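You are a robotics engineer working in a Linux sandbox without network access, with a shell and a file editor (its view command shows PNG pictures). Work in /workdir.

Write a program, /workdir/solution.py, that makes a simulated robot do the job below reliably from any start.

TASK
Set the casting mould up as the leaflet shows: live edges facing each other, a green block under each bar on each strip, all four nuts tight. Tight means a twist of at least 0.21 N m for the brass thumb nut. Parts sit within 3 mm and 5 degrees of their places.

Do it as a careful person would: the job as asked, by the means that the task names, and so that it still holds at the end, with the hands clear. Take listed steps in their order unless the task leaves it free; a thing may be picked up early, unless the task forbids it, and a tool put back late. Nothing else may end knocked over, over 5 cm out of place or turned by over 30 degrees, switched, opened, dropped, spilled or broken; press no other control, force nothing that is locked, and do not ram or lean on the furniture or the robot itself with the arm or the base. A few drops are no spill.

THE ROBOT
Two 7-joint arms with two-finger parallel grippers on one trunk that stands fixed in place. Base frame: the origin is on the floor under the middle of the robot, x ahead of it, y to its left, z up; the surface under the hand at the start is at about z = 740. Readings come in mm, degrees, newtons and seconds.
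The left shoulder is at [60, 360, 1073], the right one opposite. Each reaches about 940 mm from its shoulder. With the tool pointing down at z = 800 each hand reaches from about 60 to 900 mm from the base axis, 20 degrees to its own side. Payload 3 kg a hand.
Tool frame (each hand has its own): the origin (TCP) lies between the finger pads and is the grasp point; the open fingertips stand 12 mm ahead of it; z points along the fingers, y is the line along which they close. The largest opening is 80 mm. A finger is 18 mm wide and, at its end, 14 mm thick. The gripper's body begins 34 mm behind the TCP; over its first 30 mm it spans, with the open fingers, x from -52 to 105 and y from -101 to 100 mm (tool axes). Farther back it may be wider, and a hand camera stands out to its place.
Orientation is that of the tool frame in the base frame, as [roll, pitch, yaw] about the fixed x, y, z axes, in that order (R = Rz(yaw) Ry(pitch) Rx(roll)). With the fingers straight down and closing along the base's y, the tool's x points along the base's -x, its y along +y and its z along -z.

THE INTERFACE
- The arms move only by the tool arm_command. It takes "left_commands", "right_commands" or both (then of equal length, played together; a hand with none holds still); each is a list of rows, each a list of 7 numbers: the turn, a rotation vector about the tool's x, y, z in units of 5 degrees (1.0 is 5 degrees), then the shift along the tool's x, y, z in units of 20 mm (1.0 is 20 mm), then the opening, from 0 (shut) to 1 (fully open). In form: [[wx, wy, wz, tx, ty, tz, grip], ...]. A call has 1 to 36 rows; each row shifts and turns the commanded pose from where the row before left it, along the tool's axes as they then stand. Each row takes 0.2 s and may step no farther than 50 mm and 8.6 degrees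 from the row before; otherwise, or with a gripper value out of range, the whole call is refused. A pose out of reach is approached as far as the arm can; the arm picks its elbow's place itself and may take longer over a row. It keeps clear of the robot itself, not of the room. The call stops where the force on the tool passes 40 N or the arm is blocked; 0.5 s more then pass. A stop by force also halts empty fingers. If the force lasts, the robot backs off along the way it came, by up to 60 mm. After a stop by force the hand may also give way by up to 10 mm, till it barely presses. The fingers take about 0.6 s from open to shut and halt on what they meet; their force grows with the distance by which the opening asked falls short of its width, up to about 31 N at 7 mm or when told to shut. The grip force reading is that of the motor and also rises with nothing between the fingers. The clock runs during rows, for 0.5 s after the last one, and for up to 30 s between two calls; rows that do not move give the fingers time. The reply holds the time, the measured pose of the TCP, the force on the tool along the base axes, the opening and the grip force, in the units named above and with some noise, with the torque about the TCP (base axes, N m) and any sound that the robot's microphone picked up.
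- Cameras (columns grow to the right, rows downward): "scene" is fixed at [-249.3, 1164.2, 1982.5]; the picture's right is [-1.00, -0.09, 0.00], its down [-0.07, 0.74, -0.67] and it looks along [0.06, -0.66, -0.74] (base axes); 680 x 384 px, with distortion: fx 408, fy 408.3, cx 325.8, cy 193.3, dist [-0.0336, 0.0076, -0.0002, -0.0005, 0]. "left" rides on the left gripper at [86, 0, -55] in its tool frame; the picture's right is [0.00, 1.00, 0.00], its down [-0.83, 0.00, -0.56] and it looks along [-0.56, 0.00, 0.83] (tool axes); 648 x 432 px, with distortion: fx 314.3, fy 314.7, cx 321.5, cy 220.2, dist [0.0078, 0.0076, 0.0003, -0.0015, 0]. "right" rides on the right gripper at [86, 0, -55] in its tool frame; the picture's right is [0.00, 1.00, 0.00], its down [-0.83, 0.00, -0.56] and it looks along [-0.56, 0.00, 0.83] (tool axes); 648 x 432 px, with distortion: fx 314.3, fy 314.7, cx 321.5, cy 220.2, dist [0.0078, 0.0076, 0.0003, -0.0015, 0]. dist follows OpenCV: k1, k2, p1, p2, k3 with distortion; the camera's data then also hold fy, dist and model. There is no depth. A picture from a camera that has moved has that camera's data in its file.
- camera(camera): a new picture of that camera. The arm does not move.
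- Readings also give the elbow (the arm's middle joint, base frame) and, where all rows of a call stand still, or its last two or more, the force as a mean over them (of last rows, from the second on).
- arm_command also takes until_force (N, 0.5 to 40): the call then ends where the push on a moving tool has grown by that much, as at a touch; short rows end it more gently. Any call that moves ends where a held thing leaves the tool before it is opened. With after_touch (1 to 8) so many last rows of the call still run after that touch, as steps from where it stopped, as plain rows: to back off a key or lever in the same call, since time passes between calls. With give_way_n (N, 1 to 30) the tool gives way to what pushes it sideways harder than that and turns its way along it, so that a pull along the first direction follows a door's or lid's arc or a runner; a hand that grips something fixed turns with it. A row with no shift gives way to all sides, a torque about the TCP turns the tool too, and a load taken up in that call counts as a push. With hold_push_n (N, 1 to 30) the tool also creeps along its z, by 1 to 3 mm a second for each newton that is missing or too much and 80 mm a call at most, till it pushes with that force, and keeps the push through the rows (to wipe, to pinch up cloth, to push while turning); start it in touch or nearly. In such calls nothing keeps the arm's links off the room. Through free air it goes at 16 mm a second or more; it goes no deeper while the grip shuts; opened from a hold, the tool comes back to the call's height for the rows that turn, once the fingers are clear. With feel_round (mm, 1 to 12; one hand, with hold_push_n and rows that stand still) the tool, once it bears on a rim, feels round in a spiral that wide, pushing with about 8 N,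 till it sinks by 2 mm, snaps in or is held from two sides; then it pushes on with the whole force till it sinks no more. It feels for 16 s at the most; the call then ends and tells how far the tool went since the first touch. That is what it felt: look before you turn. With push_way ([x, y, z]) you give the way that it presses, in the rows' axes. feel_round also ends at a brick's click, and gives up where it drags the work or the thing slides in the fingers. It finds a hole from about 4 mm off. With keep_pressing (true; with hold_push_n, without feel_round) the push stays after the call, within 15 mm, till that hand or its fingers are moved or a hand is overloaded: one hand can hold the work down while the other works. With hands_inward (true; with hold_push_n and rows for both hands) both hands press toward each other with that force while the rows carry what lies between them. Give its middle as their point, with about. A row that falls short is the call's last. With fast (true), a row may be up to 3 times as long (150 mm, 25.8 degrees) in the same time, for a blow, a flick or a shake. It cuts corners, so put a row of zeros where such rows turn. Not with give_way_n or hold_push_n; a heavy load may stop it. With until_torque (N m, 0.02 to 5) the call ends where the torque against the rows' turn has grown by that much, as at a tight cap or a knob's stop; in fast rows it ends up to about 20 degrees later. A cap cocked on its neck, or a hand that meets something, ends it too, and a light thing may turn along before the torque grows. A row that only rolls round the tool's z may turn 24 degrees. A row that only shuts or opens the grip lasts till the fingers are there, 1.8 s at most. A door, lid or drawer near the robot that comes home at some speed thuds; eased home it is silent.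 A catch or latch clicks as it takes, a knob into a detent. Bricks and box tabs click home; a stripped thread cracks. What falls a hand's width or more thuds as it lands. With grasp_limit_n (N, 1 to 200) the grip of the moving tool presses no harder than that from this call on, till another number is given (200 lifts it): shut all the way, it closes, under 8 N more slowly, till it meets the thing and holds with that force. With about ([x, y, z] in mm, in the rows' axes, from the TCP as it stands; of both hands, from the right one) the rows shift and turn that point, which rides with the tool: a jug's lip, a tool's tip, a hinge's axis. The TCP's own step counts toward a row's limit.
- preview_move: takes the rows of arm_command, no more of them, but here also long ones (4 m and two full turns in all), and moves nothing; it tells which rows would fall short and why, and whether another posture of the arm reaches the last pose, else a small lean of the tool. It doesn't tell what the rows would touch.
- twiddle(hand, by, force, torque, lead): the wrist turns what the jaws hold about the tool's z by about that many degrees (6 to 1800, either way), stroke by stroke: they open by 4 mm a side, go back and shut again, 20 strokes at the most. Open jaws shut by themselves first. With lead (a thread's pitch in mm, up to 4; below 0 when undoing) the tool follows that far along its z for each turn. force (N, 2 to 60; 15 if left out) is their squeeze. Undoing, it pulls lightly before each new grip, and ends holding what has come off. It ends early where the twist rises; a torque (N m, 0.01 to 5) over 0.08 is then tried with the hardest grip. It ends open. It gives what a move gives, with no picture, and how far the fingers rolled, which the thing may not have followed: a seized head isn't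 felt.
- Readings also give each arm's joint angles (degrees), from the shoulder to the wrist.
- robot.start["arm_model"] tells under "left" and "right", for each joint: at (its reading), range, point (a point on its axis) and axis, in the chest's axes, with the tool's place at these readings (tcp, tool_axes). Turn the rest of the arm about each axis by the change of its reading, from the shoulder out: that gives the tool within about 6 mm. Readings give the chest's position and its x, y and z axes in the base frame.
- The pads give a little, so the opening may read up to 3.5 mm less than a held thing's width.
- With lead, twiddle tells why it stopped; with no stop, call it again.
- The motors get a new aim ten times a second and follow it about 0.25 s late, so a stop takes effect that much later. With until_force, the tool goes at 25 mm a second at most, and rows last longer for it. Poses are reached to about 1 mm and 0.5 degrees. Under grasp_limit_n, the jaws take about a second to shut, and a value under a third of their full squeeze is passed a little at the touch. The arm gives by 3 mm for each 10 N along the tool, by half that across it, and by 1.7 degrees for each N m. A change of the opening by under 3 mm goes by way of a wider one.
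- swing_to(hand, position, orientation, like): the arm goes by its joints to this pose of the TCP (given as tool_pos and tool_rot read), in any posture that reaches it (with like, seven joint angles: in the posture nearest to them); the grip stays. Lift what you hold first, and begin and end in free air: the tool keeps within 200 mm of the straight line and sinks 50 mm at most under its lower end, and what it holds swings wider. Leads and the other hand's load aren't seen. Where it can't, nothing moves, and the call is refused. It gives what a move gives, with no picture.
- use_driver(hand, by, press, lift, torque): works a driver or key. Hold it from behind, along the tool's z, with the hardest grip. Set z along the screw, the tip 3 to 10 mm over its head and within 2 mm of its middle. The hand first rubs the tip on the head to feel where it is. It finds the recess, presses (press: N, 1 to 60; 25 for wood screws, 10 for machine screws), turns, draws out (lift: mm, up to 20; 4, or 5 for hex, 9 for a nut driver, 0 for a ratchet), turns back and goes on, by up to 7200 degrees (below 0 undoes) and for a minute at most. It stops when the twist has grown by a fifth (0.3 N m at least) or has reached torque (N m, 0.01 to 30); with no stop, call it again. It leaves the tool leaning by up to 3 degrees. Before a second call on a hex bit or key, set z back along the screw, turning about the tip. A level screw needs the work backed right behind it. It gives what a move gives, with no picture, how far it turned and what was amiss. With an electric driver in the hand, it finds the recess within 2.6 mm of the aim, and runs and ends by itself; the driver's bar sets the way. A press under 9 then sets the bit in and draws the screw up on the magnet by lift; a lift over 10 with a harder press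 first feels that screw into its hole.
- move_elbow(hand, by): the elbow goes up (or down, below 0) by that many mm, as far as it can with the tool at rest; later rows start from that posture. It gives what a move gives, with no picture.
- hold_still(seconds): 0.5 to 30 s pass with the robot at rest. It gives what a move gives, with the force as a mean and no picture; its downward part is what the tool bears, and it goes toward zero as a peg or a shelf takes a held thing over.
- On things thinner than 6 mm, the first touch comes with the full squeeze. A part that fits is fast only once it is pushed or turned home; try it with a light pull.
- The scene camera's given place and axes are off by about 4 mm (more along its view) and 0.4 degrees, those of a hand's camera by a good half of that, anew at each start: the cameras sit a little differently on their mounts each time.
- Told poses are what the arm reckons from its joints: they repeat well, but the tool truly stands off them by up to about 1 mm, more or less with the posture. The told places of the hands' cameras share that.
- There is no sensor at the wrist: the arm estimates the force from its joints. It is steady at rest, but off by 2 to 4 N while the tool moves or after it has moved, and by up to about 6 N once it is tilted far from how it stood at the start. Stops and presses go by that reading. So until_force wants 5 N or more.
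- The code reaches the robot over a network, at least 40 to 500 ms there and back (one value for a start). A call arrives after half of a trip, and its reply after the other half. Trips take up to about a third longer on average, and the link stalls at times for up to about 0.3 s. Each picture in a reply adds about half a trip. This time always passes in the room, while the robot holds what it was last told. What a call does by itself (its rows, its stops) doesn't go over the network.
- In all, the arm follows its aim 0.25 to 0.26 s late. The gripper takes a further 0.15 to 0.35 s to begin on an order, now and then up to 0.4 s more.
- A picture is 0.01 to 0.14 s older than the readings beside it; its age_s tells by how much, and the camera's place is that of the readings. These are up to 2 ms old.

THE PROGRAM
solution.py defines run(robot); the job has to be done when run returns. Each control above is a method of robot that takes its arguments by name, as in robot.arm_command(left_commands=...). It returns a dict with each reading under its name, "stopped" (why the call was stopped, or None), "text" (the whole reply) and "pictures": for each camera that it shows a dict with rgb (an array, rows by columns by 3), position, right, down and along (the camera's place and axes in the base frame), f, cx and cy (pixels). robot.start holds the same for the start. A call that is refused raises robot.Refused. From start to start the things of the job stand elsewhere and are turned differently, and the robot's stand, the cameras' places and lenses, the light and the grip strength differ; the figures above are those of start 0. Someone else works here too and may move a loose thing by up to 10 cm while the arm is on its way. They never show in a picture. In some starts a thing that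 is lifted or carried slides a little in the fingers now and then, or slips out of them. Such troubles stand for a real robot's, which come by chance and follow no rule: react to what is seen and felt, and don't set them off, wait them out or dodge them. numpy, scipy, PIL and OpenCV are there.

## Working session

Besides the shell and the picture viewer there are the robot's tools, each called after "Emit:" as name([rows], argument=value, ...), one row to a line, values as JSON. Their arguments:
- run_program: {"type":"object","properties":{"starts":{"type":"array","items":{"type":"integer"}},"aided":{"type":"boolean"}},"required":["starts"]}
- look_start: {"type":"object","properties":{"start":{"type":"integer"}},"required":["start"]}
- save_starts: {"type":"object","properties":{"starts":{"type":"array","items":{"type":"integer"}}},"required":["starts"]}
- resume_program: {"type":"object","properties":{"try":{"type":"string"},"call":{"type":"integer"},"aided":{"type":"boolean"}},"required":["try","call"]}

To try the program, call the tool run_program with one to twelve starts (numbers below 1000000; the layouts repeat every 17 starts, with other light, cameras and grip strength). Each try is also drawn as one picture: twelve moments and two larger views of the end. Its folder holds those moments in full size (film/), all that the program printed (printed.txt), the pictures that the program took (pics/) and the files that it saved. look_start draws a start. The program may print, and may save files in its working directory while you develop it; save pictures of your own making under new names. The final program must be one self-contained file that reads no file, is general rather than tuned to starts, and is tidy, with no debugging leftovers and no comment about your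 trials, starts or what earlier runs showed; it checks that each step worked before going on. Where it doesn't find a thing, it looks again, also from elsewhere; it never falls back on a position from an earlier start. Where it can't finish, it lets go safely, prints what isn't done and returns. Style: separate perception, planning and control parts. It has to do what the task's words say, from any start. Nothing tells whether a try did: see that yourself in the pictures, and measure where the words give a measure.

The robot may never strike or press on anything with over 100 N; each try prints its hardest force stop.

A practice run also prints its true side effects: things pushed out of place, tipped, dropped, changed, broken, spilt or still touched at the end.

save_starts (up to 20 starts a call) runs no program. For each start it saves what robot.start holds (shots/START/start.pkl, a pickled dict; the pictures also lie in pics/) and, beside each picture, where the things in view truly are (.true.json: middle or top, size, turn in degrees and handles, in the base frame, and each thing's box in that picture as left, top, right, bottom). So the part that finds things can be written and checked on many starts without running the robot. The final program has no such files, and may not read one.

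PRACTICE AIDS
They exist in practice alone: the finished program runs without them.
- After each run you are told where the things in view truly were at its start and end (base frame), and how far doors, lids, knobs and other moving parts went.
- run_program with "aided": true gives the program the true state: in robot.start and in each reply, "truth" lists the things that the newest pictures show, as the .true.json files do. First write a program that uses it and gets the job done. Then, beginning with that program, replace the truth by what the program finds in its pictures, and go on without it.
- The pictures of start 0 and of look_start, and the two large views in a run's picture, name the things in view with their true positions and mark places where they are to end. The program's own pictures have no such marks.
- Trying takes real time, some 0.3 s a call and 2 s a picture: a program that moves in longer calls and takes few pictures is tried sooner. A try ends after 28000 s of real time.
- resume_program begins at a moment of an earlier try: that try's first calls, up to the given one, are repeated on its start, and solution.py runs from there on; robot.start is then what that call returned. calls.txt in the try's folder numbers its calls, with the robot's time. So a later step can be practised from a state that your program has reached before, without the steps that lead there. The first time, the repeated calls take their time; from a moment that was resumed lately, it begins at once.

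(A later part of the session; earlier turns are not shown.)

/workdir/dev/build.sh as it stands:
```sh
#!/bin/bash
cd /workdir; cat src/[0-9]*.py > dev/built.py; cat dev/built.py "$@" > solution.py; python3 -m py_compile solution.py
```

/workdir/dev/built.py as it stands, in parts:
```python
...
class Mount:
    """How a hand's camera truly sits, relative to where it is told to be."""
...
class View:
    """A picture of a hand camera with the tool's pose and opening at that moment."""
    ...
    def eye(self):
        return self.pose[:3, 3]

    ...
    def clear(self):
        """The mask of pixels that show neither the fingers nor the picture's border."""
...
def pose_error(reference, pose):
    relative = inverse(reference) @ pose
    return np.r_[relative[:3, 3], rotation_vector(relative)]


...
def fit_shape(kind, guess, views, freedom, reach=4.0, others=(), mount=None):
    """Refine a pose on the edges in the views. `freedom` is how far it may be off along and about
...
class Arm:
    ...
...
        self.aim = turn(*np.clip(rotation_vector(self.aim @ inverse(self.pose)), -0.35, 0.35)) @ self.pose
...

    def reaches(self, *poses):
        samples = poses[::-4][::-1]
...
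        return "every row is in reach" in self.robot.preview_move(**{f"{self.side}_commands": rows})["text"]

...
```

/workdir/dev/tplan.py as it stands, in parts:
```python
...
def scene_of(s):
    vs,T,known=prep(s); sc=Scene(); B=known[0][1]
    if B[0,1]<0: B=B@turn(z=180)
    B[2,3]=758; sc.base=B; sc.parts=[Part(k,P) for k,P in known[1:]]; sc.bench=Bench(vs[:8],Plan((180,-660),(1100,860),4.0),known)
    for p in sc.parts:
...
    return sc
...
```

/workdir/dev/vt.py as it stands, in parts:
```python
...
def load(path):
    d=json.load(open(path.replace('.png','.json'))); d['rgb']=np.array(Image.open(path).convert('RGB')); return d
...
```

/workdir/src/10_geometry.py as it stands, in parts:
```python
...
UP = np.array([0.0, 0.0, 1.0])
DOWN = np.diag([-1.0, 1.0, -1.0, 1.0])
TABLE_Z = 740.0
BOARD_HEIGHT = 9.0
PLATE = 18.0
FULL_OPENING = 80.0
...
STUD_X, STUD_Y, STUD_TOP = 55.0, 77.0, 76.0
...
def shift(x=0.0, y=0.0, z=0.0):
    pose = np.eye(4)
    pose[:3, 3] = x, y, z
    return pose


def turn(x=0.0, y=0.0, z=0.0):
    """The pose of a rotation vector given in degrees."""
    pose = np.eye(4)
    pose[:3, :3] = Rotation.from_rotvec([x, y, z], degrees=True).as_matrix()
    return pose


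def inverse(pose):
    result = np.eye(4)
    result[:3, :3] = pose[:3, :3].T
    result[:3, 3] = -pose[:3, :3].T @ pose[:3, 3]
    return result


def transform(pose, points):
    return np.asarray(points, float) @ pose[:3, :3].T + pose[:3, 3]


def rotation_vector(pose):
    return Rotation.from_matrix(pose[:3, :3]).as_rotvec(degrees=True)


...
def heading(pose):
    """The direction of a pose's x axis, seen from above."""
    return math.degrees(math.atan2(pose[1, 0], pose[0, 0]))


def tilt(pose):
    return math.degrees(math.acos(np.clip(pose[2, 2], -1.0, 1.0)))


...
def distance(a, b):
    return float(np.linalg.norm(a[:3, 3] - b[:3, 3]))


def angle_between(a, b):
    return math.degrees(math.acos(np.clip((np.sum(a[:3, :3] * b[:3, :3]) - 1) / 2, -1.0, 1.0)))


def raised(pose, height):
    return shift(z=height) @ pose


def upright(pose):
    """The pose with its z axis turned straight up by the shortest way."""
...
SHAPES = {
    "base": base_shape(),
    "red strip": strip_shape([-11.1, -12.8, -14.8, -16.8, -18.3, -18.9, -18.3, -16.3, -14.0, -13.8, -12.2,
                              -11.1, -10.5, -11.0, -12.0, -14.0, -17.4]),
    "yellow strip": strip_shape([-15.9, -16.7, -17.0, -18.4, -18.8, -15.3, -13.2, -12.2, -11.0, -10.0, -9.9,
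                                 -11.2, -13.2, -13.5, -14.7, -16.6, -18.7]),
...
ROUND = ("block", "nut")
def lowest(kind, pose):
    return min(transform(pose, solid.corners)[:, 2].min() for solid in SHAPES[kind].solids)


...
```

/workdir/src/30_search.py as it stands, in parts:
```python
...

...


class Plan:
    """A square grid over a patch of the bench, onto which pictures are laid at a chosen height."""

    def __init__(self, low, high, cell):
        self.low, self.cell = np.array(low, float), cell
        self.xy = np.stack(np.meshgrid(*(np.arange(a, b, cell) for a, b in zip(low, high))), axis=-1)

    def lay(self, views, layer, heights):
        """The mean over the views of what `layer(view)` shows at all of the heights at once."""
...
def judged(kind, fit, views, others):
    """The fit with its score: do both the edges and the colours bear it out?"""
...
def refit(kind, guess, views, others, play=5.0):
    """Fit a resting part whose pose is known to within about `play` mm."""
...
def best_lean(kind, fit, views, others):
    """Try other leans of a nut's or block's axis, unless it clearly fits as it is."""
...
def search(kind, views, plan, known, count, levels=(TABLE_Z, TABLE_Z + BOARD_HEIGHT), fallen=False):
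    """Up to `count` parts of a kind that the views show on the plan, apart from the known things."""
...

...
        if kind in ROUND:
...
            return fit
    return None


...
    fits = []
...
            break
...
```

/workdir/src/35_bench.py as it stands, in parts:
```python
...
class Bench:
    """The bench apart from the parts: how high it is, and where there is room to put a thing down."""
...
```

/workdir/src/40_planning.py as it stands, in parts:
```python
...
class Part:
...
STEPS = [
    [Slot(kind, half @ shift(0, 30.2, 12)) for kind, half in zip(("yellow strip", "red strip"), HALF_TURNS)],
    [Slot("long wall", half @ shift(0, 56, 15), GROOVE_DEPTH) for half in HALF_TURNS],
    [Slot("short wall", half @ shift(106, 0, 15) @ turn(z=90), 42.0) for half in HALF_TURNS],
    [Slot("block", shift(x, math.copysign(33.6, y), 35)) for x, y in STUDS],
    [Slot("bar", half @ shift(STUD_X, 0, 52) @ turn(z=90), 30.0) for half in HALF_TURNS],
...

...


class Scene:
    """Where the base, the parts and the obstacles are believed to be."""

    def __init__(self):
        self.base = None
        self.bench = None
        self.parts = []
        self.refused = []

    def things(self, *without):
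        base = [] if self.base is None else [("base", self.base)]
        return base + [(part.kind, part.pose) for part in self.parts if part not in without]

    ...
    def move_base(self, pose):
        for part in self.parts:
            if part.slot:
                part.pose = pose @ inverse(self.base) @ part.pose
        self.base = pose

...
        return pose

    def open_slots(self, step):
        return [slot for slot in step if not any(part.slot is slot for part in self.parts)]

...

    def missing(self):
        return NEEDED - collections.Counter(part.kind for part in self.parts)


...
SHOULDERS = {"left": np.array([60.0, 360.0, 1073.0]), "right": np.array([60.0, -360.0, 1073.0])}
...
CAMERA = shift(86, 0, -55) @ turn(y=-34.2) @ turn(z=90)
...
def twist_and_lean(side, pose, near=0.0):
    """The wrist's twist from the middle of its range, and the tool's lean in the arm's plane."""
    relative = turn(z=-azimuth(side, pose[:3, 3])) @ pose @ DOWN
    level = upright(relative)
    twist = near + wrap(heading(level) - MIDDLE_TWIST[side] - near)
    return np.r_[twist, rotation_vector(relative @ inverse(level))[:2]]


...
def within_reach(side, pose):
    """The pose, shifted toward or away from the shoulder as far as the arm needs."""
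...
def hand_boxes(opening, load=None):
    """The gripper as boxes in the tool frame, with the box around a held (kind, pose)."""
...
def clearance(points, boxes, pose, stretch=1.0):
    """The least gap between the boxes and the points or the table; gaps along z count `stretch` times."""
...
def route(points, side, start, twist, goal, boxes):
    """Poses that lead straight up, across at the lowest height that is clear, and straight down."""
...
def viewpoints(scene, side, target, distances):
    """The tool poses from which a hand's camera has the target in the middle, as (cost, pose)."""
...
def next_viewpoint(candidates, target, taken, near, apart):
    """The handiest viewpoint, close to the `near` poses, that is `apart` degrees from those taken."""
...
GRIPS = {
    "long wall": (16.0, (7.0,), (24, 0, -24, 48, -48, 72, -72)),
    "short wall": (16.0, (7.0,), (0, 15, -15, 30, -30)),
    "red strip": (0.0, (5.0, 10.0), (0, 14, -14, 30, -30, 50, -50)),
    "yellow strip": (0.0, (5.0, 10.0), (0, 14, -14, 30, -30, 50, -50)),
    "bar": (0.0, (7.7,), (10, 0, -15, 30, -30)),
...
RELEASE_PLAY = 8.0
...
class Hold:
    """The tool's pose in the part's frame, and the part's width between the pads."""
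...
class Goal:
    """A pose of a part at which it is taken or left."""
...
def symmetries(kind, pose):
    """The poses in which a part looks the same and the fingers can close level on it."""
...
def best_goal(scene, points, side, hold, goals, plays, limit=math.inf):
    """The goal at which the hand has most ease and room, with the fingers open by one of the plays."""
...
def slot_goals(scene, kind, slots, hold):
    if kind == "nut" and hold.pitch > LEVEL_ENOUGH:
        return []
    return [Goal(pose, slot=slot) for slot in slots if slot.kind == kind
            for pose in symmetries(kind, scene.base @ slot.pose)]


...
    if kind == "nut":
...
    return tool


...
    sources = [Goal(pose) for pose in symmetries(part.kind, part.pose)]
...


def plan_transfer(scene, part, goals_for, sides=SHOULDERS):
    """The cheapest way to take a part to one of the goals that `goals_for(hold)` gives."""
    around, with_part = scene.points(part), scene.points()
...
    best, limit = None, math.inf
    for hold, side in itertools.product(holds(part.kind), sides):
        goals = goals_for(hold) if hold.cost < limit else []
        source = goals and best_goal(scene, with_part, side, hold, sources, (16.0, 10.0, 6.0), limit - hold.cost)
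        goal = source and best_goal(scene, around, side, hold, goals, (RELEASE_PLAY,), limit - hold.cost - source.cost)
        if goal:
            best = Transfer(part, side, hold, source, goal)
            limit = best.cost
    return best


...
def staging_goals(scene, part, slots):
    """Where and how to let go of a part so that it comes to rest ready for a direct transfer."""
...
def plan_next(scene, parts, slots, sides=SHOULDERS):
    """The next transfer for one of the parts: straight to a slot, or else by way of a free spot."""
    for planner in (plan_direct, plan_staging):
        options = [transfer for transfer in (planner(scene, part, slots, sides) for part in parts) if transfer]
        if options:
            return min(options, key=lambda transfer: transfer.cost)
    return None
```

```bash
cd /workdir
python3 - <<'EOF'
p='src/40_planning.py'; s=open(p).read()
s=s.replace('''def plan_transfer(scene, part, goals_for, sides=SHOULDERS):''','''def source_goals(part):
    """The poses in which to take a part; a wall may also be tipped a little by the closing fingers."""
    sources = [Goal(pose) for pose in symmetries(part.kind, part.pose)]
    if part.kind.endswith("wall"):
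        top = shift(z=GRIPS[part.kind][0])
        sources += [Goal(source.pose @ top @ turn(x=tip) @ inverse(top), 8.0 + abs(tip))
                    for source in sources for tip in (-7, 7, -14, 14)]
    return sources


def plan_transfer(scene, part, goals_for, sides=SHOULDERS):''')
s=s.replace("    sources = [Goal(pose) for pose in symmetries(part.kind, part.pose)]\n    best, limit","    sources = source_goals(part)\n    best, limit")
s=s.replace('''    def open_slots(self, step):''','''    def grounded(self, kind, pose):
        """The pose moved onto the table or a board where it is fitted just beside or below that level."""
        bottom = lowest(kind, pose)
        for level in (TABLE_Z, TABLE_Z + BOARD_HEIGHT):
            if abs(bottom - level) < 4.0 or bottom < level == TABLE_Z:
                if kind not in ROUND and tilt(pose) < 1.5:
                    pose = upright(pose)
                return raised(pose, level - lowest(kind, pose))
        return pose

    def open_slots(self, step):''')
open(p,'w').write(s)
p='src/30_search.py'; s=open(p).read()
s+='''

def confirm(kind, guess, views, others):
    """The fit of a part that should be near the guess, or None if the views don't bear that out."""
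    starts = [guess, guess @ turn(z=180)] if kind == "long wall" else [guess]
    for play in (3.0, 8.0):
        fit = max((refit(kind, start, views, others, play) for start in starts), key=lambda fit: fit.score)
        if kind in ROUND:
            fit = best_lean(kind, fit, views, others)
        if fit.score > (0.6 if kind in ROUND else 0.45):
            return fit
    return None


def fit_held(kind, guess, view, others):
    """The fit of a part between the fingers, where it can only have slid or swung along the pads."""
    fits = []
    for play in (2.0, 6.0, 12.0):
        sideways = 1.5 if kind.endswith("strip") else 0.4
        freedom = (play, sideways, play, 0.7, 1.5 * play, 0.01 if kind in ROUND else sideways)
        fits.append(judged(kind, fit_shape(kind, guess, [view], freedom, play, others), [view], others))
        if fits[-1].score > 0.6:
            break
    return max(fits, key=lambda fit: fit.score)
'''
open(p,'w').write(s)
EOF
cat > src/50_arm.py <<'EOF'

# ======================================================================================
# Control, 1: one arm with its gripper and camera
# ======================================================================================

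TOUCH = 7.0
STRONGEST_GRIP = 200.0


class Trouble(Exception):
    """A step didn't go as planned."""


def rows_between(poses, grip, step=48.0, angle=8.3):
    """Rows of arm_command that lead through the poses, from the first one on."""
    rows = []
    for start, end in zip(poses, poses[1:]):
        twist = rotation_vector(inverse(start) @ end)
        count = max(1, math.ceil(max(distance(start, end) / step, np.linalg.norm(twist) / angle)))
        for i in range(count):
            axes = (start @ turn(*(twist * i / count)))[:3, :3]
            rows.append([*(twist / count / 5), *(axes.T @ (end[:3, 3] - start[:3, 3]) / count / 20), grip])
    return np.array(rows).tolist()


class Arm:
    """`pose` is where the tool is measured to be, `aim` where it was last sent.
    `load` is the part between the fingers and `hold` how they hold it."""

    def __init__(self, robot, side):
        self.robot, self.side = robot, side
        self.mount = Mount()
        self.grip = 1.0
        self.load, self.hold = None, None
        self.read(robot.start)
        self.aim = self.pose

    def read(self, reply):
        self.pose = shift(*reply[f"{self.side}_tool_pos"])
        self.pose[:3, :3] = Rotation.from_euler("xyz", reply[f"{self.side}_tool_rot"], degrees=True).as_matrix()
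        self.force = np.array(reply[f"{self.side}_force"], float)
        self.torque = np.array(reply[f"{self.side}_torque"], float)
        self.width = reply[f"{self.side}_width"]
        self.joints = np.array(reply[f"{self.side}_joint angles"], float)
        self.stopped = reply.get("stopped")
        if self.load:
            self.load.pose = self.pose @ inverse(self.hold.pose)

    @property
    def twist(self):
        """The wrist's twist from the middle of its range; the last joint tells which way round it is."""
        last_joint = (self.joints[6] + 45.0) * (1 if self.side == "left" else -1)
        return twist_and_lean(self.side, self.aim, last_joint)[0]

    @property
    def boxes(self):
        return hand_boxes(self.width, self.load and (self.load.kind, inverse(self.hold.pose)))

    def send(self, rows, end, **options):
        """Play the rows, which end at the given pose; False if something stopped the arm."""
        for first in range(0, len(rows), 36):
            self.read(self.robot.arm_command(**{f"{self.side}_commands": rows[first:first + 36]}, **options))
            if self.stopped:
                break
        self.aim = self.pose if self.stopped else end
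        return not self.stopped

    def move(self, *poses, step=48.0, rest=0, **options):
        rows = rows_between([self.aim, *poses] + [poses[-1]] * rest, self.grip, step)
        return self.send(rows, poses[-1], **options)

    def glide(self, *poses):
        """Move through free air and come to rest."""
        if not self.move(*poses, rest=1):
            raise Trouble(f"the {self.side} arm was stopped: {self.stopped}")
        error = pose_error(shift(*self.pose[:3, 3]), self.aim @ inverse(self.pose) @ shift(*self.pose[:3, 3]))
        if distance(self.aim, self.pose) > 12.0:
            raise Trouble(f"the {self.side} arm fell short")
        position = self.pose[:3, 3] + np.clip(self.aim[:3, 3] - self.pose[:3, 3], -0.7, 0.7)
        self.aim = turn(*np.clip(error[3:], -0.35, 0.35)) @ self.pose
        self.aim[:3, 3] = position

    def reaches(self, *poses):
        samples = poses[len(poses) % 4 - 1::4] if len(poses) % 4 else poses[3::4]
        rows = rows_between([self.aim, *samples], self.grip, 400.0, 60.0)
        return "every row is in reach" in self.robot.preview_move(**{f"{self.side}_commands": rows})["text"]

    def lower(self, goal, gently=8.0):
        """Go straight to the goal, slowly at the end, unless something is touched first.
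        Returns how far above the goal the tool stands."""
        near = raised(goal, min(gently, max(self.aim[2, 3] - goal[2, 3], 0.0)))
        rows = rows_between([self.aim, near], self.grip, 5.0) + rows_between([near, goal], self.grip, 2.0)
        self.send(rows, goal, until_force=TOUCH)
        return self.pose[2, 3] - goal[2, 3]

    def press_along(self, pose, force):
        """Slide level to above the pose while pressing down, so that a part can drop into its seat."""
        level = raised(pose, self.aim[2, 3] - pose[2, 3])
        self.move(level, step=1.0, rest=2, hold_push_n=force, push_way=(self.aim[:3, :3].T @ -UP).tolist())
        self.aim = raised(self.aim, self.pose[2, 3] - self.aim[2, 3])

    def roll(self, angle, pace=23.0, **options):
        """Turn about the tool's own axis, by at most `pace` degrees a row; False if stopped."""
        count = max(1, math.ceil(abs(angle) / pace))
        return self.send([[0, 0, angle / count / 5, 0, 0, 0, self.grip]] * count, self.aim @ turn(z=angle), **options)

    def open_to(self, width):
        self.load = None
        self.grip = float(np.clip(width / FULL_OPENING, 0.0, 1.0))
        self.move(self.aim)

    def close(self, force=STRONGEST_GRIP):
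        self.grip = 0.0
        self.move(self.aim, grasp_limit_n=force)

    def holds_width(self, width):
        return -5.0 < self.width - width < 3.5

    def look(self):
        picture = self.robot.camera(camera=self.side)["pictures"][self.side]
        return View(picture, self.pose, self.width, self.mount)
EOF
python3 - <<'EOF'
p='/workdir/src/50_arm.py'; s=open(p).read()
s=s.replace('''        error = pose_error(shift(*self.pose[:3, 3]), self.aim @ inverse(self.pose) @ shift(*self.pose[:3, 3]))
''','')
s=s.replace("turn(*np.clip(error[3:], -0.35, 0.35)) @ self.pose","turn(*np.clip(rotation_vector(self.aim @ inverse(self.pose)), -0.35, 0.35)) @ self.pose")
s=s.replace("poses[len(poses) % 4 - 1::4] if len(poses) % 4 else poses[3::4]","poses[::-4][::-1]")
open(p,'w').write(s)
EOF
cat > src/60_skills.py <<'EOF'

# ======================================================================================
# Control, 2: moving about, and taking the pictures that perception needs
# ======================================================================================

PARKING = {side: shift(400, 520 * way, 1080) @ DOWN for side, way in (("left", 1), ("right", -1))}
BENCH_AREA = (180, -660), (1100, 860)
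# Rounds of camera places over the bench: arm, x, y, and how far the camera is leant toward straight down.
SURVEYS = [
    [("left", 380, 520, 20), ("left", 600, 520, 10), ("left", 600, 200, 10), ("left", 380, 200, 20),
     ("right", 380, -330, 20), ("right", 600, -330, 10), ("right", 600, 20, 10), ("right", 380, 20, 20)],
    [("left", 420, 660, 26), ("left", 680, 620, 16), ("left", 700, 340, 16), ("left", 420, 340, 26),
     ("right", 420, -440, 26), ("right", 700, -400, 16), ("right", 680, -100, 16), ("right", 420, -100, 26)],
]
SURVEY_HEIGHT = 1130.0


class Workplace:
    """The two arms and the scene that they share."""

    def __init__(self, robot):
        self.arms = {side: Arm(robot, side) for side in SHOULDERS}
        self.scene = Scene()

    def travel(self, arm, goal, then=None):
        """Bring an arm to a pose, with the other one out of the way. `then` must be in reach from there."""
        for other in self.arms.values():
            if other is not arm and goal is not PARKING[arm.side]:
                self.park(other)
        path = route(self.scene.points(arm.load), arm.side, arm.aim, arm.twist, goal, arm.boxes)
        if not path or not arm.reaches(*path, *([] if then is None else [then])):
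            self.scene.refused.append((arm.side, goal if then is None else then))
            raise Trouble(f"the {arm.side} arm has no way to its goal")
        arm.glide(*path)

    def park(self, arm):
        if distance(arm.aim, PARKING[arm.side]) > 5.0:
            self.travel(arm, PARKING[arm.side])

    def views_of(self, arm, target, distances, count, apart, taken=(), toward=()):
        """Pictures of a point from directions that are well apart."""
        candidates, taken, views = viewpoints(self.scene, arm.side, target, distances), list(taken), []
        while candidates and len(views) < count:
            pose = next_viewpoint(candidates, target, taken, [arm.aim, *toward], apart)
            candidates = [candidate for candidate in candidates if candidate[1] is not pose]
            try:
                self.travel(arm, pose)
            except Trouble:
                if arm.stopped:
                    raise
                continue
            taken.append(pose)
            views.append(arm.look())
        return views

    def nearest_arm(self, point):
        """The arm that is at work if it can look at the point, else the one on that side."""
        def remoteness(arm):
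            parked = distance(arm.aim, PARKING[arm.side]) < 5.0
            return max(650.0, np.linalg.norm((point - SHOULDERS[arm.side])[:2])) + 100 * parked
        return min(self.arms.values(), key=remoteness)

    def survey(self, places):
        views = []
        for side, x, y, lean in places:
            pose = turn(y=lean) @ DOWN
            self.travel(self.arms[side], shift(*((x, y, SURVEY_HEIGHT) - (pose @ CAMERA)[:3, 3])) @ pose)
            views.append(self.arms[side].look())
        return views

    def explore(self):
        """Find the base, calibrate both cameras on it, and find the parts and the obstacles."""
        scene, views = self.scene, []
        for places in SURVEYS:
            views += self.survey(places)
            if scene.base is None and not self.find_base(views):
                continue
            self.find_missing(views, Plan(*BENCH_AREA, 3.0))
            scene.bench = Bench(views, Plan(*BENCH_AREA, 4.0), scene.things())
            if not scene.missing():
                return
        if scene.base is None:
            raise Trouble("the base is not in sight")

    def find_base(self, views):
        scene = self.scene
        for fit in search("base", views, Plan(*BENCH_AREA, 5.0), [], 2, levels=(TABLE_Z,)):
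            scene.base = raised(fit.pose, TABLE_Z + PLATE - fit.pose[2, 3]) @ turn(z=180 * (fit.pose[0, 1] < 0))
            scene.bench = Bench(views, Plan(*BENCH_AREA, 4.0), scene.things())
            if all(self.calibrate(self.arms[side]) for side in ("right", "left")):
                return True
        scene.base = None
        return False

    def calibrate(self, arm):
        """Fit the camera's seat on the hand to pictures of the base from all round."""
        views = self.views_of(arm, self.scene.base[:3, 3], (270, 320), 3, 38.0)
        fit = fit_shape("base", self.scene.base, views, (5, 5, 0.6, 0.05, 0.05, 3), 8.0, mount=arm.mount)
        arm.mount.calibrated = fit.support > 0.4
        if arm.mount.calibrated:
            self.scene.base = fit.pose
        else:
            arm.mount.correction = np.eye(4)
        return arm.mount.calibrated

    def find_missing(self, views, plan, thorough=False):
        """Search the views for parts that the scene lacks; thoroughly, also fallen over or on the mould."""
        scene = self.scene
        levels = (TABLE_Z, TABLE_Z + BOARD_HEIGHT)
        if thorough:
            levels += tuple(TABLE_Z + PLATE + z for z in (0, 24, 58))
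        for kind in ("long wall", "short wall", "red strip", "yellow strip", "bar", "block", "nut"):
            if scene.missing()[kind]:
                for fit in search(kind, views, plan, scene.things(), scene.missing()[kind], levels, thorough):
                    if fit.score > SURE_SCORE.get(kind, 0.42):
                        scene.parts.append(Part(kind, scene.grounded(kind, fit.pose)))

    def find_again(self, part):
        """Look for a part that is not where it was thought to be: around there, then everywhere."""
        scene, point = self.scene, np.r_[part.pose[:2, 3], TABLE_Z + 20]
        scene.parts.remove(part)
        views = self.views_of(self.nearest_arm(point), point, (320, 260), 3, 35.0)
        if views:
            self.track_base(views)
            self.find_missing(views, Plan(point[:2] - 270, point[:2] + 270, 3.0), thorough=True)
        if scene.missing()[part.kind]:
            self.look_everywhere()

    def look_everywhere(self):
        views = []
        for places in SURVEYS:
            if self.scene.missing():
                views += self.survey(places)
                self.find_missing(views, Plan(*BENCH_AREA, 3.0), thorough=True)

    def track_base(self, views):
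        """Update the base's pose, and with it that of the parts on it; False if it doesn't show there."""
        scene = self.scene
        for play in (3.0, 9.0):
            fit = fit_shape("base", scene.base, views, (play, play, 0.5, 0.05, 0.05, play / 2), play, scene.things()[1:])
            if fit.support > 0.45:
                scene.move_base(fit.pose)
                return True
        return False

    def inspect(self, arm=None):
        """Look at the mould and free the slots of parts that don't sit right."""
        scene = self.scene
        arm = arm or self.nearest_arm(scene.base[:3, 3])
        views = self.views_of(arm, scene.base[:3, 3] + 20 * UP, (250, 300), 2, 42.0)
        if not self.track_base(views):
            raise Trouble("the base is not where it was")
        for part in [part for part in scene.parts if part.slot and not part.tight]:
            fit = confirm(part.kind, part.pose, views, scene.things(part))
            if fit:
                part.pose = fit.pose
            if scene.is_covered(part):
                continue
            if not fit or not sits_right(scene.base, part):
                print(f"a {part.kind} doesn't sit right")
                part.slot = None


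# ======================================================================================
# Control, 3: taking, seating and tightening parts
# ======================================================================================

THREAD_PITCH = 1.25
THREAD_START = 8.3
STROKE = 225.0
LIGHT_GRIP = 9.0
RUNNING_TORQUE, FINAL_TORQUE, ENOUGH_TORQUE = 0.15, 0.4, 0.3
SEARCH_RINGS = [(radius * math.sin(angle), radius * math.cos(angle), 0.4 * (i % 3 - 1))
                for radius, count in ((1.7, 6), (2.8, 9)) for i, angle in enumerate(np.arange(count) * 2 * np.pi / count)]


class Handler:
    """What the hands do with a part."""

    def __init__(self, workplace):
        self.place, self.scene = workplace, workplace.scene

    def look_closely(self, transfer):
        """See the part from the side and from right above its grasp; False if it isn't there."""
        arm, part, above = self.place.arms[transfer.side], transfer.part, raised(transfer.grasp, 62.0)
        above = within_reach(arm.side, above)
        distances = (170, 220) if part.kind in ROUND else (230, 280)
        views = self.place.views_of(arm, part.pose[:3, 3], distances, 1, 25.0, taken=[above], toward=[above])
        self.place.travel(arm, above, then=transfer.grasp)
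        views.append(arm.look())
        fit = confirm(part.kind, part.pose, views, self.scene.things(part))
        if fit:
            part.pose = fit.pose
        return bool(fit)

    def pick(self, transfer):
        arm, part, grasp = self.place.arms[transfer.side], transfer.part, transfer.grasp
        arm.open_to(transfer.source.opening)
        if distance(arm.aim, grasp) > 90 or angle_between(arm.aim, grasp) > 10:
            self.place.travel(arm, within_reach(arm.side, raised(grasp, 62.0)), then=grasp)
        arm.glide(raised(grasp, 35.0))
        if arm.lower(grasp) > 2.5:
            self.scene.refused.append((arm.side, grasp))
            raise Trouble(f"the hand met something on its way down to a {part.kind}")
        arm.close()
        if not arm.holds_width(transfer.hold.width):
            raise Trouble(f"the fingers missed a {part.kind}")
        arm.load, arm.hold = part, Hold(inverse(transfer.source.pose) @ arm.pose, transfer.hold.width)
        arm.hold.pose[1, 3] = transfer.hold.pose[1, 3]
        if not arm.move(raised(arm.aim, 12.0), raised(arm.aim, 35.0), step=12.0):
            raise Trouble(f"lifting a {part.kind} failed: {arm.stopped}")

    def check_hold(self, arm, view):
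        """Measure how the part lies in the fingers now."""
        part = arm.load
        fit = fit_held(part.kind, part.pose, view, [])
        if not arm.holds_width(arm.hold.width) or fit.score < 0.3:
            raise Trouble(f"a {part.kind} is not in the fingers as it should be")
        part.pose, arm.hold = fit.pose, Hold(inverse(fit.pose) @ arm.pose, arm.hold.width)

    def aim_at(self, arm, slot, seat):
        """The tool pose that puts the held part at `seat` (on the base), by a fresh picture of both."""
        view = arm.look()
        self.check_hold(arm, view)
        if not self.place.track_base([view]):
            raise Trouble("the base doesn't show where it was")
        tool = seated_tool(slot.kind, self.scene.base @ seat, arm.hold)
        points = self.scene.points(arm.load)
        if not slot_goals(self.scene, slot.kind, [slot], arm.hold) or clearance(
                points, hand_boxes(arm.hold.width + RELEASE_PLAY), tool, stretch=3.0) < -2.0:
            raise Trouble(f"a {slot.kind} has slid too far in the fingers")
        return tool

    def seat(self, transfer):
        """Carry the held part to its slot and work it in."""
        arm, slot, scene = self.place.arms[transfer.side], transfer.goal.slot, self.scene
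        seat = inverse(scene.base) @ transfer.goal.pose
        depth = THREAD_START if slot.kind == "nut" else 0.0
        tool = transfer.goal.pose @ arm.hold.pose
        over_studs = scene.base[2, 3] + STUD_TOP + 14 - lowest(slot.kind, transfer.goal.pose)
        self.place.travel(arm, within_reach(arm.side, raised(tool, over_studs)), then=tool)
        tool = self.aim_at(arm, slot, seat)
        close = max(slot.entry + 8, 38.0 if slot.kind == "long wall" else 22.0)
        if over_studs > close + 10:
            arm.glide(raised(tool, arm.aim[2, 3] - tool[2, 3]), raised(tool, close))
            tool = self.aim_at(arm, slot, seat)
        if slot.kind == "long wall":
            outward = shift(*(2.0 * transfer.goal.pose[:3, 1]))
            arm.glide(raised(outward @ tool, close))
            arm.lower(raised(outward @ tool, slot.entry + 3.5), gently=0.0)
        if arm.aim[2, 3] - tool[2, 3] < close + 15:
            arm.move(raised(tool, arm.aim[2, 3] - tool[2, 3]))
        self.work_in(arm, slot, raised(tool, depth))
        part = arm.load
        part.slot = slot
        if slot.kind == "nut":
            self.tighten(arm, part)
        else:
            part.pose = scene.base @ seat
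        self.let_go(arm)

    def work_in(self, arm, slot, tool):
        """Lower the part; where it rides on an edge, rub it round under a light push till it drops in."""
        slack = 3.5 if slot.kind == "nut" else 1.3 if slot.entry else 2.5
        gap = arm.lower(raised(tool, -1.0), gently=12.0 if slot.entry < 20 else slot.entry + 4) - 1.0
        centre, steps = tool, iter(SEARCH_RINGS if slot.entry else ())
        while gap > slack:
            step = next(steps, None)
            if step is None or not arm.holds_width(arm.hold.width):
                raise Trouble(f"a {slot.kind} won't go into its place")
            arm.press_along(shift(*(centre[:3, :2] @ step[:2] * (1, 1, 0))) @ centre @ turn(z=step[2]), TOUCH)
            before, gap = gap, arm.pose[2, 3] - tool[2, 3]
            if gap > slack and before - gap > 3.5:
                centre, steps = raised(arm.aim, -gap), iter(SEARCH_RINGS)
                gap = arm.lower(raised(centre, -1.0), gently=12.0) - 1.0

    def tighten(self, arm, nut):
        """Run a nut down its stud stroke by stroke, then draw it tight with the firmest grip."""
        seat_height = (self.scene.base @ nut.slot.pose)[2, 3]
        standoff = sum(GRIPS["nut"][:1]) + GRIPS["nut"][1][0]
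        arm.load, turned = None, 0.0
        for stroke in range(22):
            start = arm.twist
            travel = max(0.0, start + STROKE / 2)
            if stroke == 0 and travel < 20:
                free = True
            else:
                free = arm.roll(travel, until_torque=RUNNING_TORQUE)
            if not free and turned > 1200 and arm.twist > -STROKE / 2 + 10:
                arm.close()
                arm.roll(min(70.0, arm.twist + STROKE / 2 + 20), pace=4.0, until_torque=FINAL_TORQUE)
                nut.tight = arm.stopped is not None and abs(arm.torque[2]) > ENOUGH_TORQUE
            turned += start - arm.twist
            height = seat_height + max(0.0, THREAD_START - turned * THREAD_PITCH / 360)
            nut.pose = raised(self.scene.base @ nut.slot.pose, height - seat_height)
            if nut.tight:
                return
            arm.open_to(38.0)
            arm.roll(arm.twist - STROKE / 2)
            arm.move(raised(arm.aim, height + standoff - arm.aim[2, 3]))
            arm.close(LIGHT_GRIP)
            if not arm.holds_width(27.5):
                break
        nut.slot = None
        raise Trouble("a nut won't run down its stud")

    def put_down(self, arm, goal):
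        """Set the held part down on a free spot."""
        part = arm.load
        tool = goal.pose @ arm.hold.pose
        self.place.travel(arm, within_reach(arm.side, raised(tool, 25.0)), then=tool)
        arm.lower(raised(tool, -3.0))
        level = lowest(part.kind, goal.pose)
        rest = upright(part.pose) if tilt(part.pose) < 45 else part.pose
        self.let_go(arm)
        part.pose = raised(rest, level - lowest(part.kind, rest))

    def let_go(self, arm):
        """Open a little and rise clear."""
        arm.open_to(min(FULL_OPENING, arm.width + RELEASE_PLAY + 1))
        arm.move(raised(arm.aim, 15.0), within_reach(arm.side, raised(arm.aim, 50.0)), step=18.0)
        arm.grip = 1.0
EOF
python3 - <<'EOF'
p='/workdir/src/40_planning.py'; s=open(p).read()
s=s.replace('''    def missing(self):''','''    def is_covered(self, part):
        """Whether a part of a later step is in place, so that this one must stay as it is."""
        rank = {slot: i for i, step in enumerate(STEPS) for slot in step}
        return any(other.slot and rank[other.slot] > rank[part.slot] for other in self.parts)

    def missing(self):''')
s=s.replace('''class Scene:''','''def sits_right(base, part):
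    """Whether a part is close enough to its slot, also for the parts that are to follow."""
    place = base @ part.slot.pose
    if part.kind in ROUND:
        return distance(place, part.pose) < 2.2 and min(tilt(part.pose), 180 - tilt(part.pose)) < 12
    error = min((pose_error(place, pose) for pose in symmetries(part.kind, part.pose)), key=np.linalg.norm)
    limits = (1.7, 1.5, 1.8, 4.0, 1.0, 1.0) if part.kind.endswith("strip") else (2.2, 2.2, 1.8, 4.5, 1.0, 2.0)
    return bool((np.abs(error) < np.multiply(limits, (1, 1, 1, 1, 250 / SHAPES[part.kind].size[0], 1))).all())


class Scene:''')
s=s.replace('''def source_goals(part):''','''def seated_tool(kind, pose, hold):
    """The tool pose that brings a held part to a pose. A nut is to turn about the tool's axis,
    so for it the tool stands plumb."""
    tool = pose @ hold.pose
    if kind == "nut":
        tool = upright(tool @ DOWN) @ DOWN
        collar = (0, 0, -SHAPES[kind].size[2] / 2)
        tool[:3, 3] += transform(pose, collar) - transform(tool @ inverse(hold.pose), collar)
    return tool


def source_goals(part):''')
open(p,'w').write(s)
p='/workdir/src/30_search.py'; s=open(p).read()
s=s.replace('''class Plan:''','''SURE_SCORE = {"bar": 0.72, "nut": 0.6, "block": 0.6}


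class Plan:''',1)
open(p,'w').write(s)
EOF
cat > src/70_job.py <<'EOF'

# ======================================================================================
# The job
# ======================================================================================

MOST_TROUBLES = 14


class Job:
    def __init__(self, robot):
        self.place = Workplace(robot)
        self.scene = self.place.scene
        self.handler = Handler(self.place)
        self.part = None

    def candidates(self, slots):
        kinds = {slot.kind for slot in slots}
        return [part for part in self.scene.parts if not part.slot and part.kind in kinds]

    def advance(self, slots):
        """Bring one part to one of the slots, or to a spot from which it can go there."""
        scene = self.scene
        if not self.candidates(slots):
            self.place.look_everywhere()
        transfer = plan_next(scene, self.candidates(slots), slots)
        if not transfer:
            raise Trouble(f"there is no way to take a {slots[0].kind}")
        self.part = part = transfer.part
        for _ in range(3):
            if not self.handler.look_closely(transfer):
                print(f"a {part.kind} is not where it was")
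                return self.place.find_again(part)
            seen_from = transfer
            transfer = plan_next(scene, [part], slots, [transfer.side]) or plan_next(scene, [part], slots)
            if not transfer:
                raise Trouble(f"there is no way to take a {part.kind}")
            if transfer.side == seen_from.side:
                break
        self.handler.pick(transfer)
        if transfer.goal.slot:
            self.handler.seat(transfer)
        else:
            self.handler.put_down(self.place.arms[transfer.side], transfer.goal)

    def recover(self):
        """Get the hands free and clear after a trouble."""
        for arm in self.place.arms.values():
            if arm.load and arm.holds_width(arm.hold.width):
                self.set_aside(arm)
            elif arm.aim[2, 3] < 900:
                self.handler.let_go(arm)
            arm.load, arm.grip = None, 1.0

    def set_aside(self, arm):
        """Put the held part on a free spot or, failing that, on what is under it."""
        scene, part = self.scene, arm.load
        try:
            arm.move(within_reach(arm.side, raised(arm.aim, max(0.0, 850 - lowest(part.kind, part.pose)))), step=20.0)
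            slots = [slot for step in STEPS for slot in scene.open_slots(step) if slot.kind == part.kind]
            goal = best_goal(scene, scene.points(part), arm.side, arm.hold, staging_goals(scene, part, slots),
                             (RELEASE_PLAY,))
            if goal:
                return self.handler.put_down(arm, goal)
        except Trouble as trouble:
            print(trouble)
        if arm.holds_width(arm.hold.width):
            arm.lower(raised(arm.aim, TABLE_Z - lowest(part.kind, part.pose)))
        self.handler.let_go(arm)

    def assemble(self):
        troubles = 0
        for step in STEPS:
            checked = False
            while not checked:
                try:
                    if self.scene.open_slots(step):
                        self.advance(self.scene.open_slots(step))
                        continue
                    self.place.inspect()
                    checked = not self.scene.open_slots(step)
                    troubles += not checked
                except Trouble as trouble:
                    print(trouble)
                    troubles += 1
                    self.recover()
                if troubles > MOST_TROUBLES:
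                    return

    def report(self):
        undone = [slot.kind for step in STEPS for slot in self.scene.open_slots(step)]
        if undone:
            print("Not done, still to be placed:", ", ".join(undone))
        else:
            print("The mould is set up and all four nuts are tight.")


def run(robot):
    job = Job(robot)
    try:
        job.place.explore()
        job.assemble()
    except (Trouble, robot.Refused) as trouble:
        print(trouble)
        job.recover()
    for arm in job.place.arms.values():
        job.place.park(arm)
    job.report()
EOF
cat > dev/log.py <<'EOF'

# ---- development logging ----
import time as _time, traceback as _tb
np.set_printoptions(precision=1,suppress=True,linewidth=220)
_S={'t':0.0,'n':0,'text':'','job':None}
def _p(*a): print(f"[{_S['n']}|{_S['t']:.0f}]",*a,flush=True)
class _Robot:
    def __init__(s,r): s._r=r; s.start=r.start; s.Refused=r.Refused
    def __getattr__(s,name):
        def call(**k):
            o=getattr(s._r,name)(**k); _S['n']+=1; _S['t']=o.get('t',_S['t']); _S['text']=o.get('text','')
            if 'heard' in _S['text']: _p('HEARD',[l for l in _S['text'].split('\n') if 'heard' in l])
            if name=='preview_move' and 'every row is in reach' not in _S['text']: _p('PREVIEW',_S['text'][:400])
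            if name=='arm_command' and o.get('stopped') and not ('until_force' in k or 'until_torque' in k): _p('STOP',o['stopped'])
            return o
        return call
def _wrap(owner,name,after):
    f=owner[name] if isinstance(owner,dict) else getattr(owner,name)
    def g(*a,**k):
        pre=after(None,a,k,True) ; r=f(*a,**k); after(r,a,k,pre); return r
    if isinstance(owner,dict): owner[name]=g
    else: setattr(owner,name,g)
def _post(fn): return lambda r,a,k,pre: None if pre is True else fn(r,*a,**k)
def _ps(P): return f"{P[:3,3]} h{heading(P):.1f} t{tilt(P):.1f}"
_G=globals()
_wrap(_G,'confirm',_post(lambda r,kind,g,v,o:_p(' confirm',kind,'NONE '+_ps(g) if r is None else f"{_ps(r.pose)} s{r.score:.2f} d{pose_error(g,r.pose)}")))
_wrap(_G,'fit_held',_post(lambda r,kind,g,v,o:_p(' held',kind,f"s{r.score:.2f} n{r.count} d(tool){pose_error(v.tool,r.pose)[:3]-pose_error(v.tool,g)[:3]} rot{pose_error(g,r.pose)[3:]} in tool {(inverse(v.tool)@r.pose)[:3,3]}")))
_wrap(_G,'sits_right',_post(lambda r,B,p:_p(' sits',p.kind,r,(inverse(B)@p.pose)[:3,3],f"h{heading(inverse(B)@p.pose):.1f} t{tilt(p.pose):.1f}")))
_wrap(_G,'plan_next',_post(lambda r,*a:r and _p('plan',r.part.kind,_ps(r.part.pose),r.side,f"c{r.cost:.0f} hold{r.hold.pose[:3,3]} p{r.hold.pitch:.0f} tw{twist_and_lean(r.side,r.grasp)} ->",'slot' if r.goal.slot else 'STAGE',r.goal.pose[:3,3])))
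_wrap(Scene,'move_base',lambda r,a,k,pre: a[0].base.copy() if pre is True else _p(' base',_ps(a[1]),'d',pose_error(pre,a[1])[[0,1,2,5]]))
_wrap(Workplace,'calibrate',_post(lambda r,s,arm:_p('cal',arm.side,r,_ps(s.scene.base),pose_error(np.eye(4),arm.mount.correction))))
_wrap(Workplace,'find_missing',_post(lambda r,s,*a,**k:_p('missing',dict(s.scene.missing()))))
_wrap(Arm,'lower',_post(lambda r,s,g,**k:_p(f'  lower gap {r:.1f} xy',(s.pose-g)[:2,3],'F',s.force,'T',s.torque*10,(s.stopped or '')[:40])))
_wrap(Arm,'press_along',_post(lambda r,s,g,f:_p('  press',(s.pose-g)[:3,3],'F',s.force,'T',s.torque*10,(s.stopped or '')[:60])))
_wrap(Arm,'roll',_post(lambda r,s,a,**k:k and _p(f'  roll {a:.0f} tw {s.twist:.0f} z {s.pose[2,3]:.1f} w {s.width:.1f} F',s.force,f'Tz {s.torque[2]:.2f}',(s.stopped or '')[:70])))
_wrap(Arm,'close',_post(lambda r,s,*a:a or _p(f'  close w {s.width:.1f} F',s.force)))
_run=run
def run(robot):
    try: _run(_Robot(robot))
    except Exception: _tb.print_exc(); print(_tb.format_exc()[-1500:])
    _p('END')
EOF
dev/build.sh dev/log.py; cd dev; sed -i '/if p.kind not in ROUND and tilt(p.pose)<5/d; /if lowest(p.kind,p.pose)<741/d; s/        elif abs(lowest(p.kind,p.pose)-749)<3 .*/        p.pose=sc.grounded(p.kind,p.pose)/; s/    sc.base=B; /    B[2,3]=758; sc.base=B; /' tplan.py; python3 tplan.py 10 11 12
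```

```text
[[  0.    -0.83  -0.56  86.  ]
 [  1.     0.     0.     0.  ]
 [  0.    -0.56   0.83 -55.  ]
 [  0.     0.     0.     1.  ]]
== 10 base [485.27 192.46 758.  ] -92
  red strip    [490. -29. 761.] t0 left  hold [0. 2. 5.] p0 c 0+6+2 play 16 [87.  0. -0.] [-24.  -0.  -0.]  3.1s
  long wall    [273. 429. 761.] t0 right hold [24.  0. 23.] p0 c 0+8+10 play 16 [-29.   0.  -0.] [-83.   0.   0.] STAGE [448. -80. 770.] t0 13.2s
== 11 base [457.51  98.91 758.  ] -91
  long wall    [602. 105. 761.] t0 right hold [-24.   0.  23.] p0 c 0+26+10 play 16 [ 6. -4. -5.] [-82.   0.   0.] STAGE [456. -76. 761.] t0 13.0s
== 12 base [474.84  31.05 758.  ] -90
  nut          [296.  54. 748.] t7 right hold [ 5.  0. 12.] p30 c 4+9+16 play 16 [ 23. -21.   8.] [ 22. -28.  12.] STAGE [ 424. -208.  756.] t0 3.1s
```

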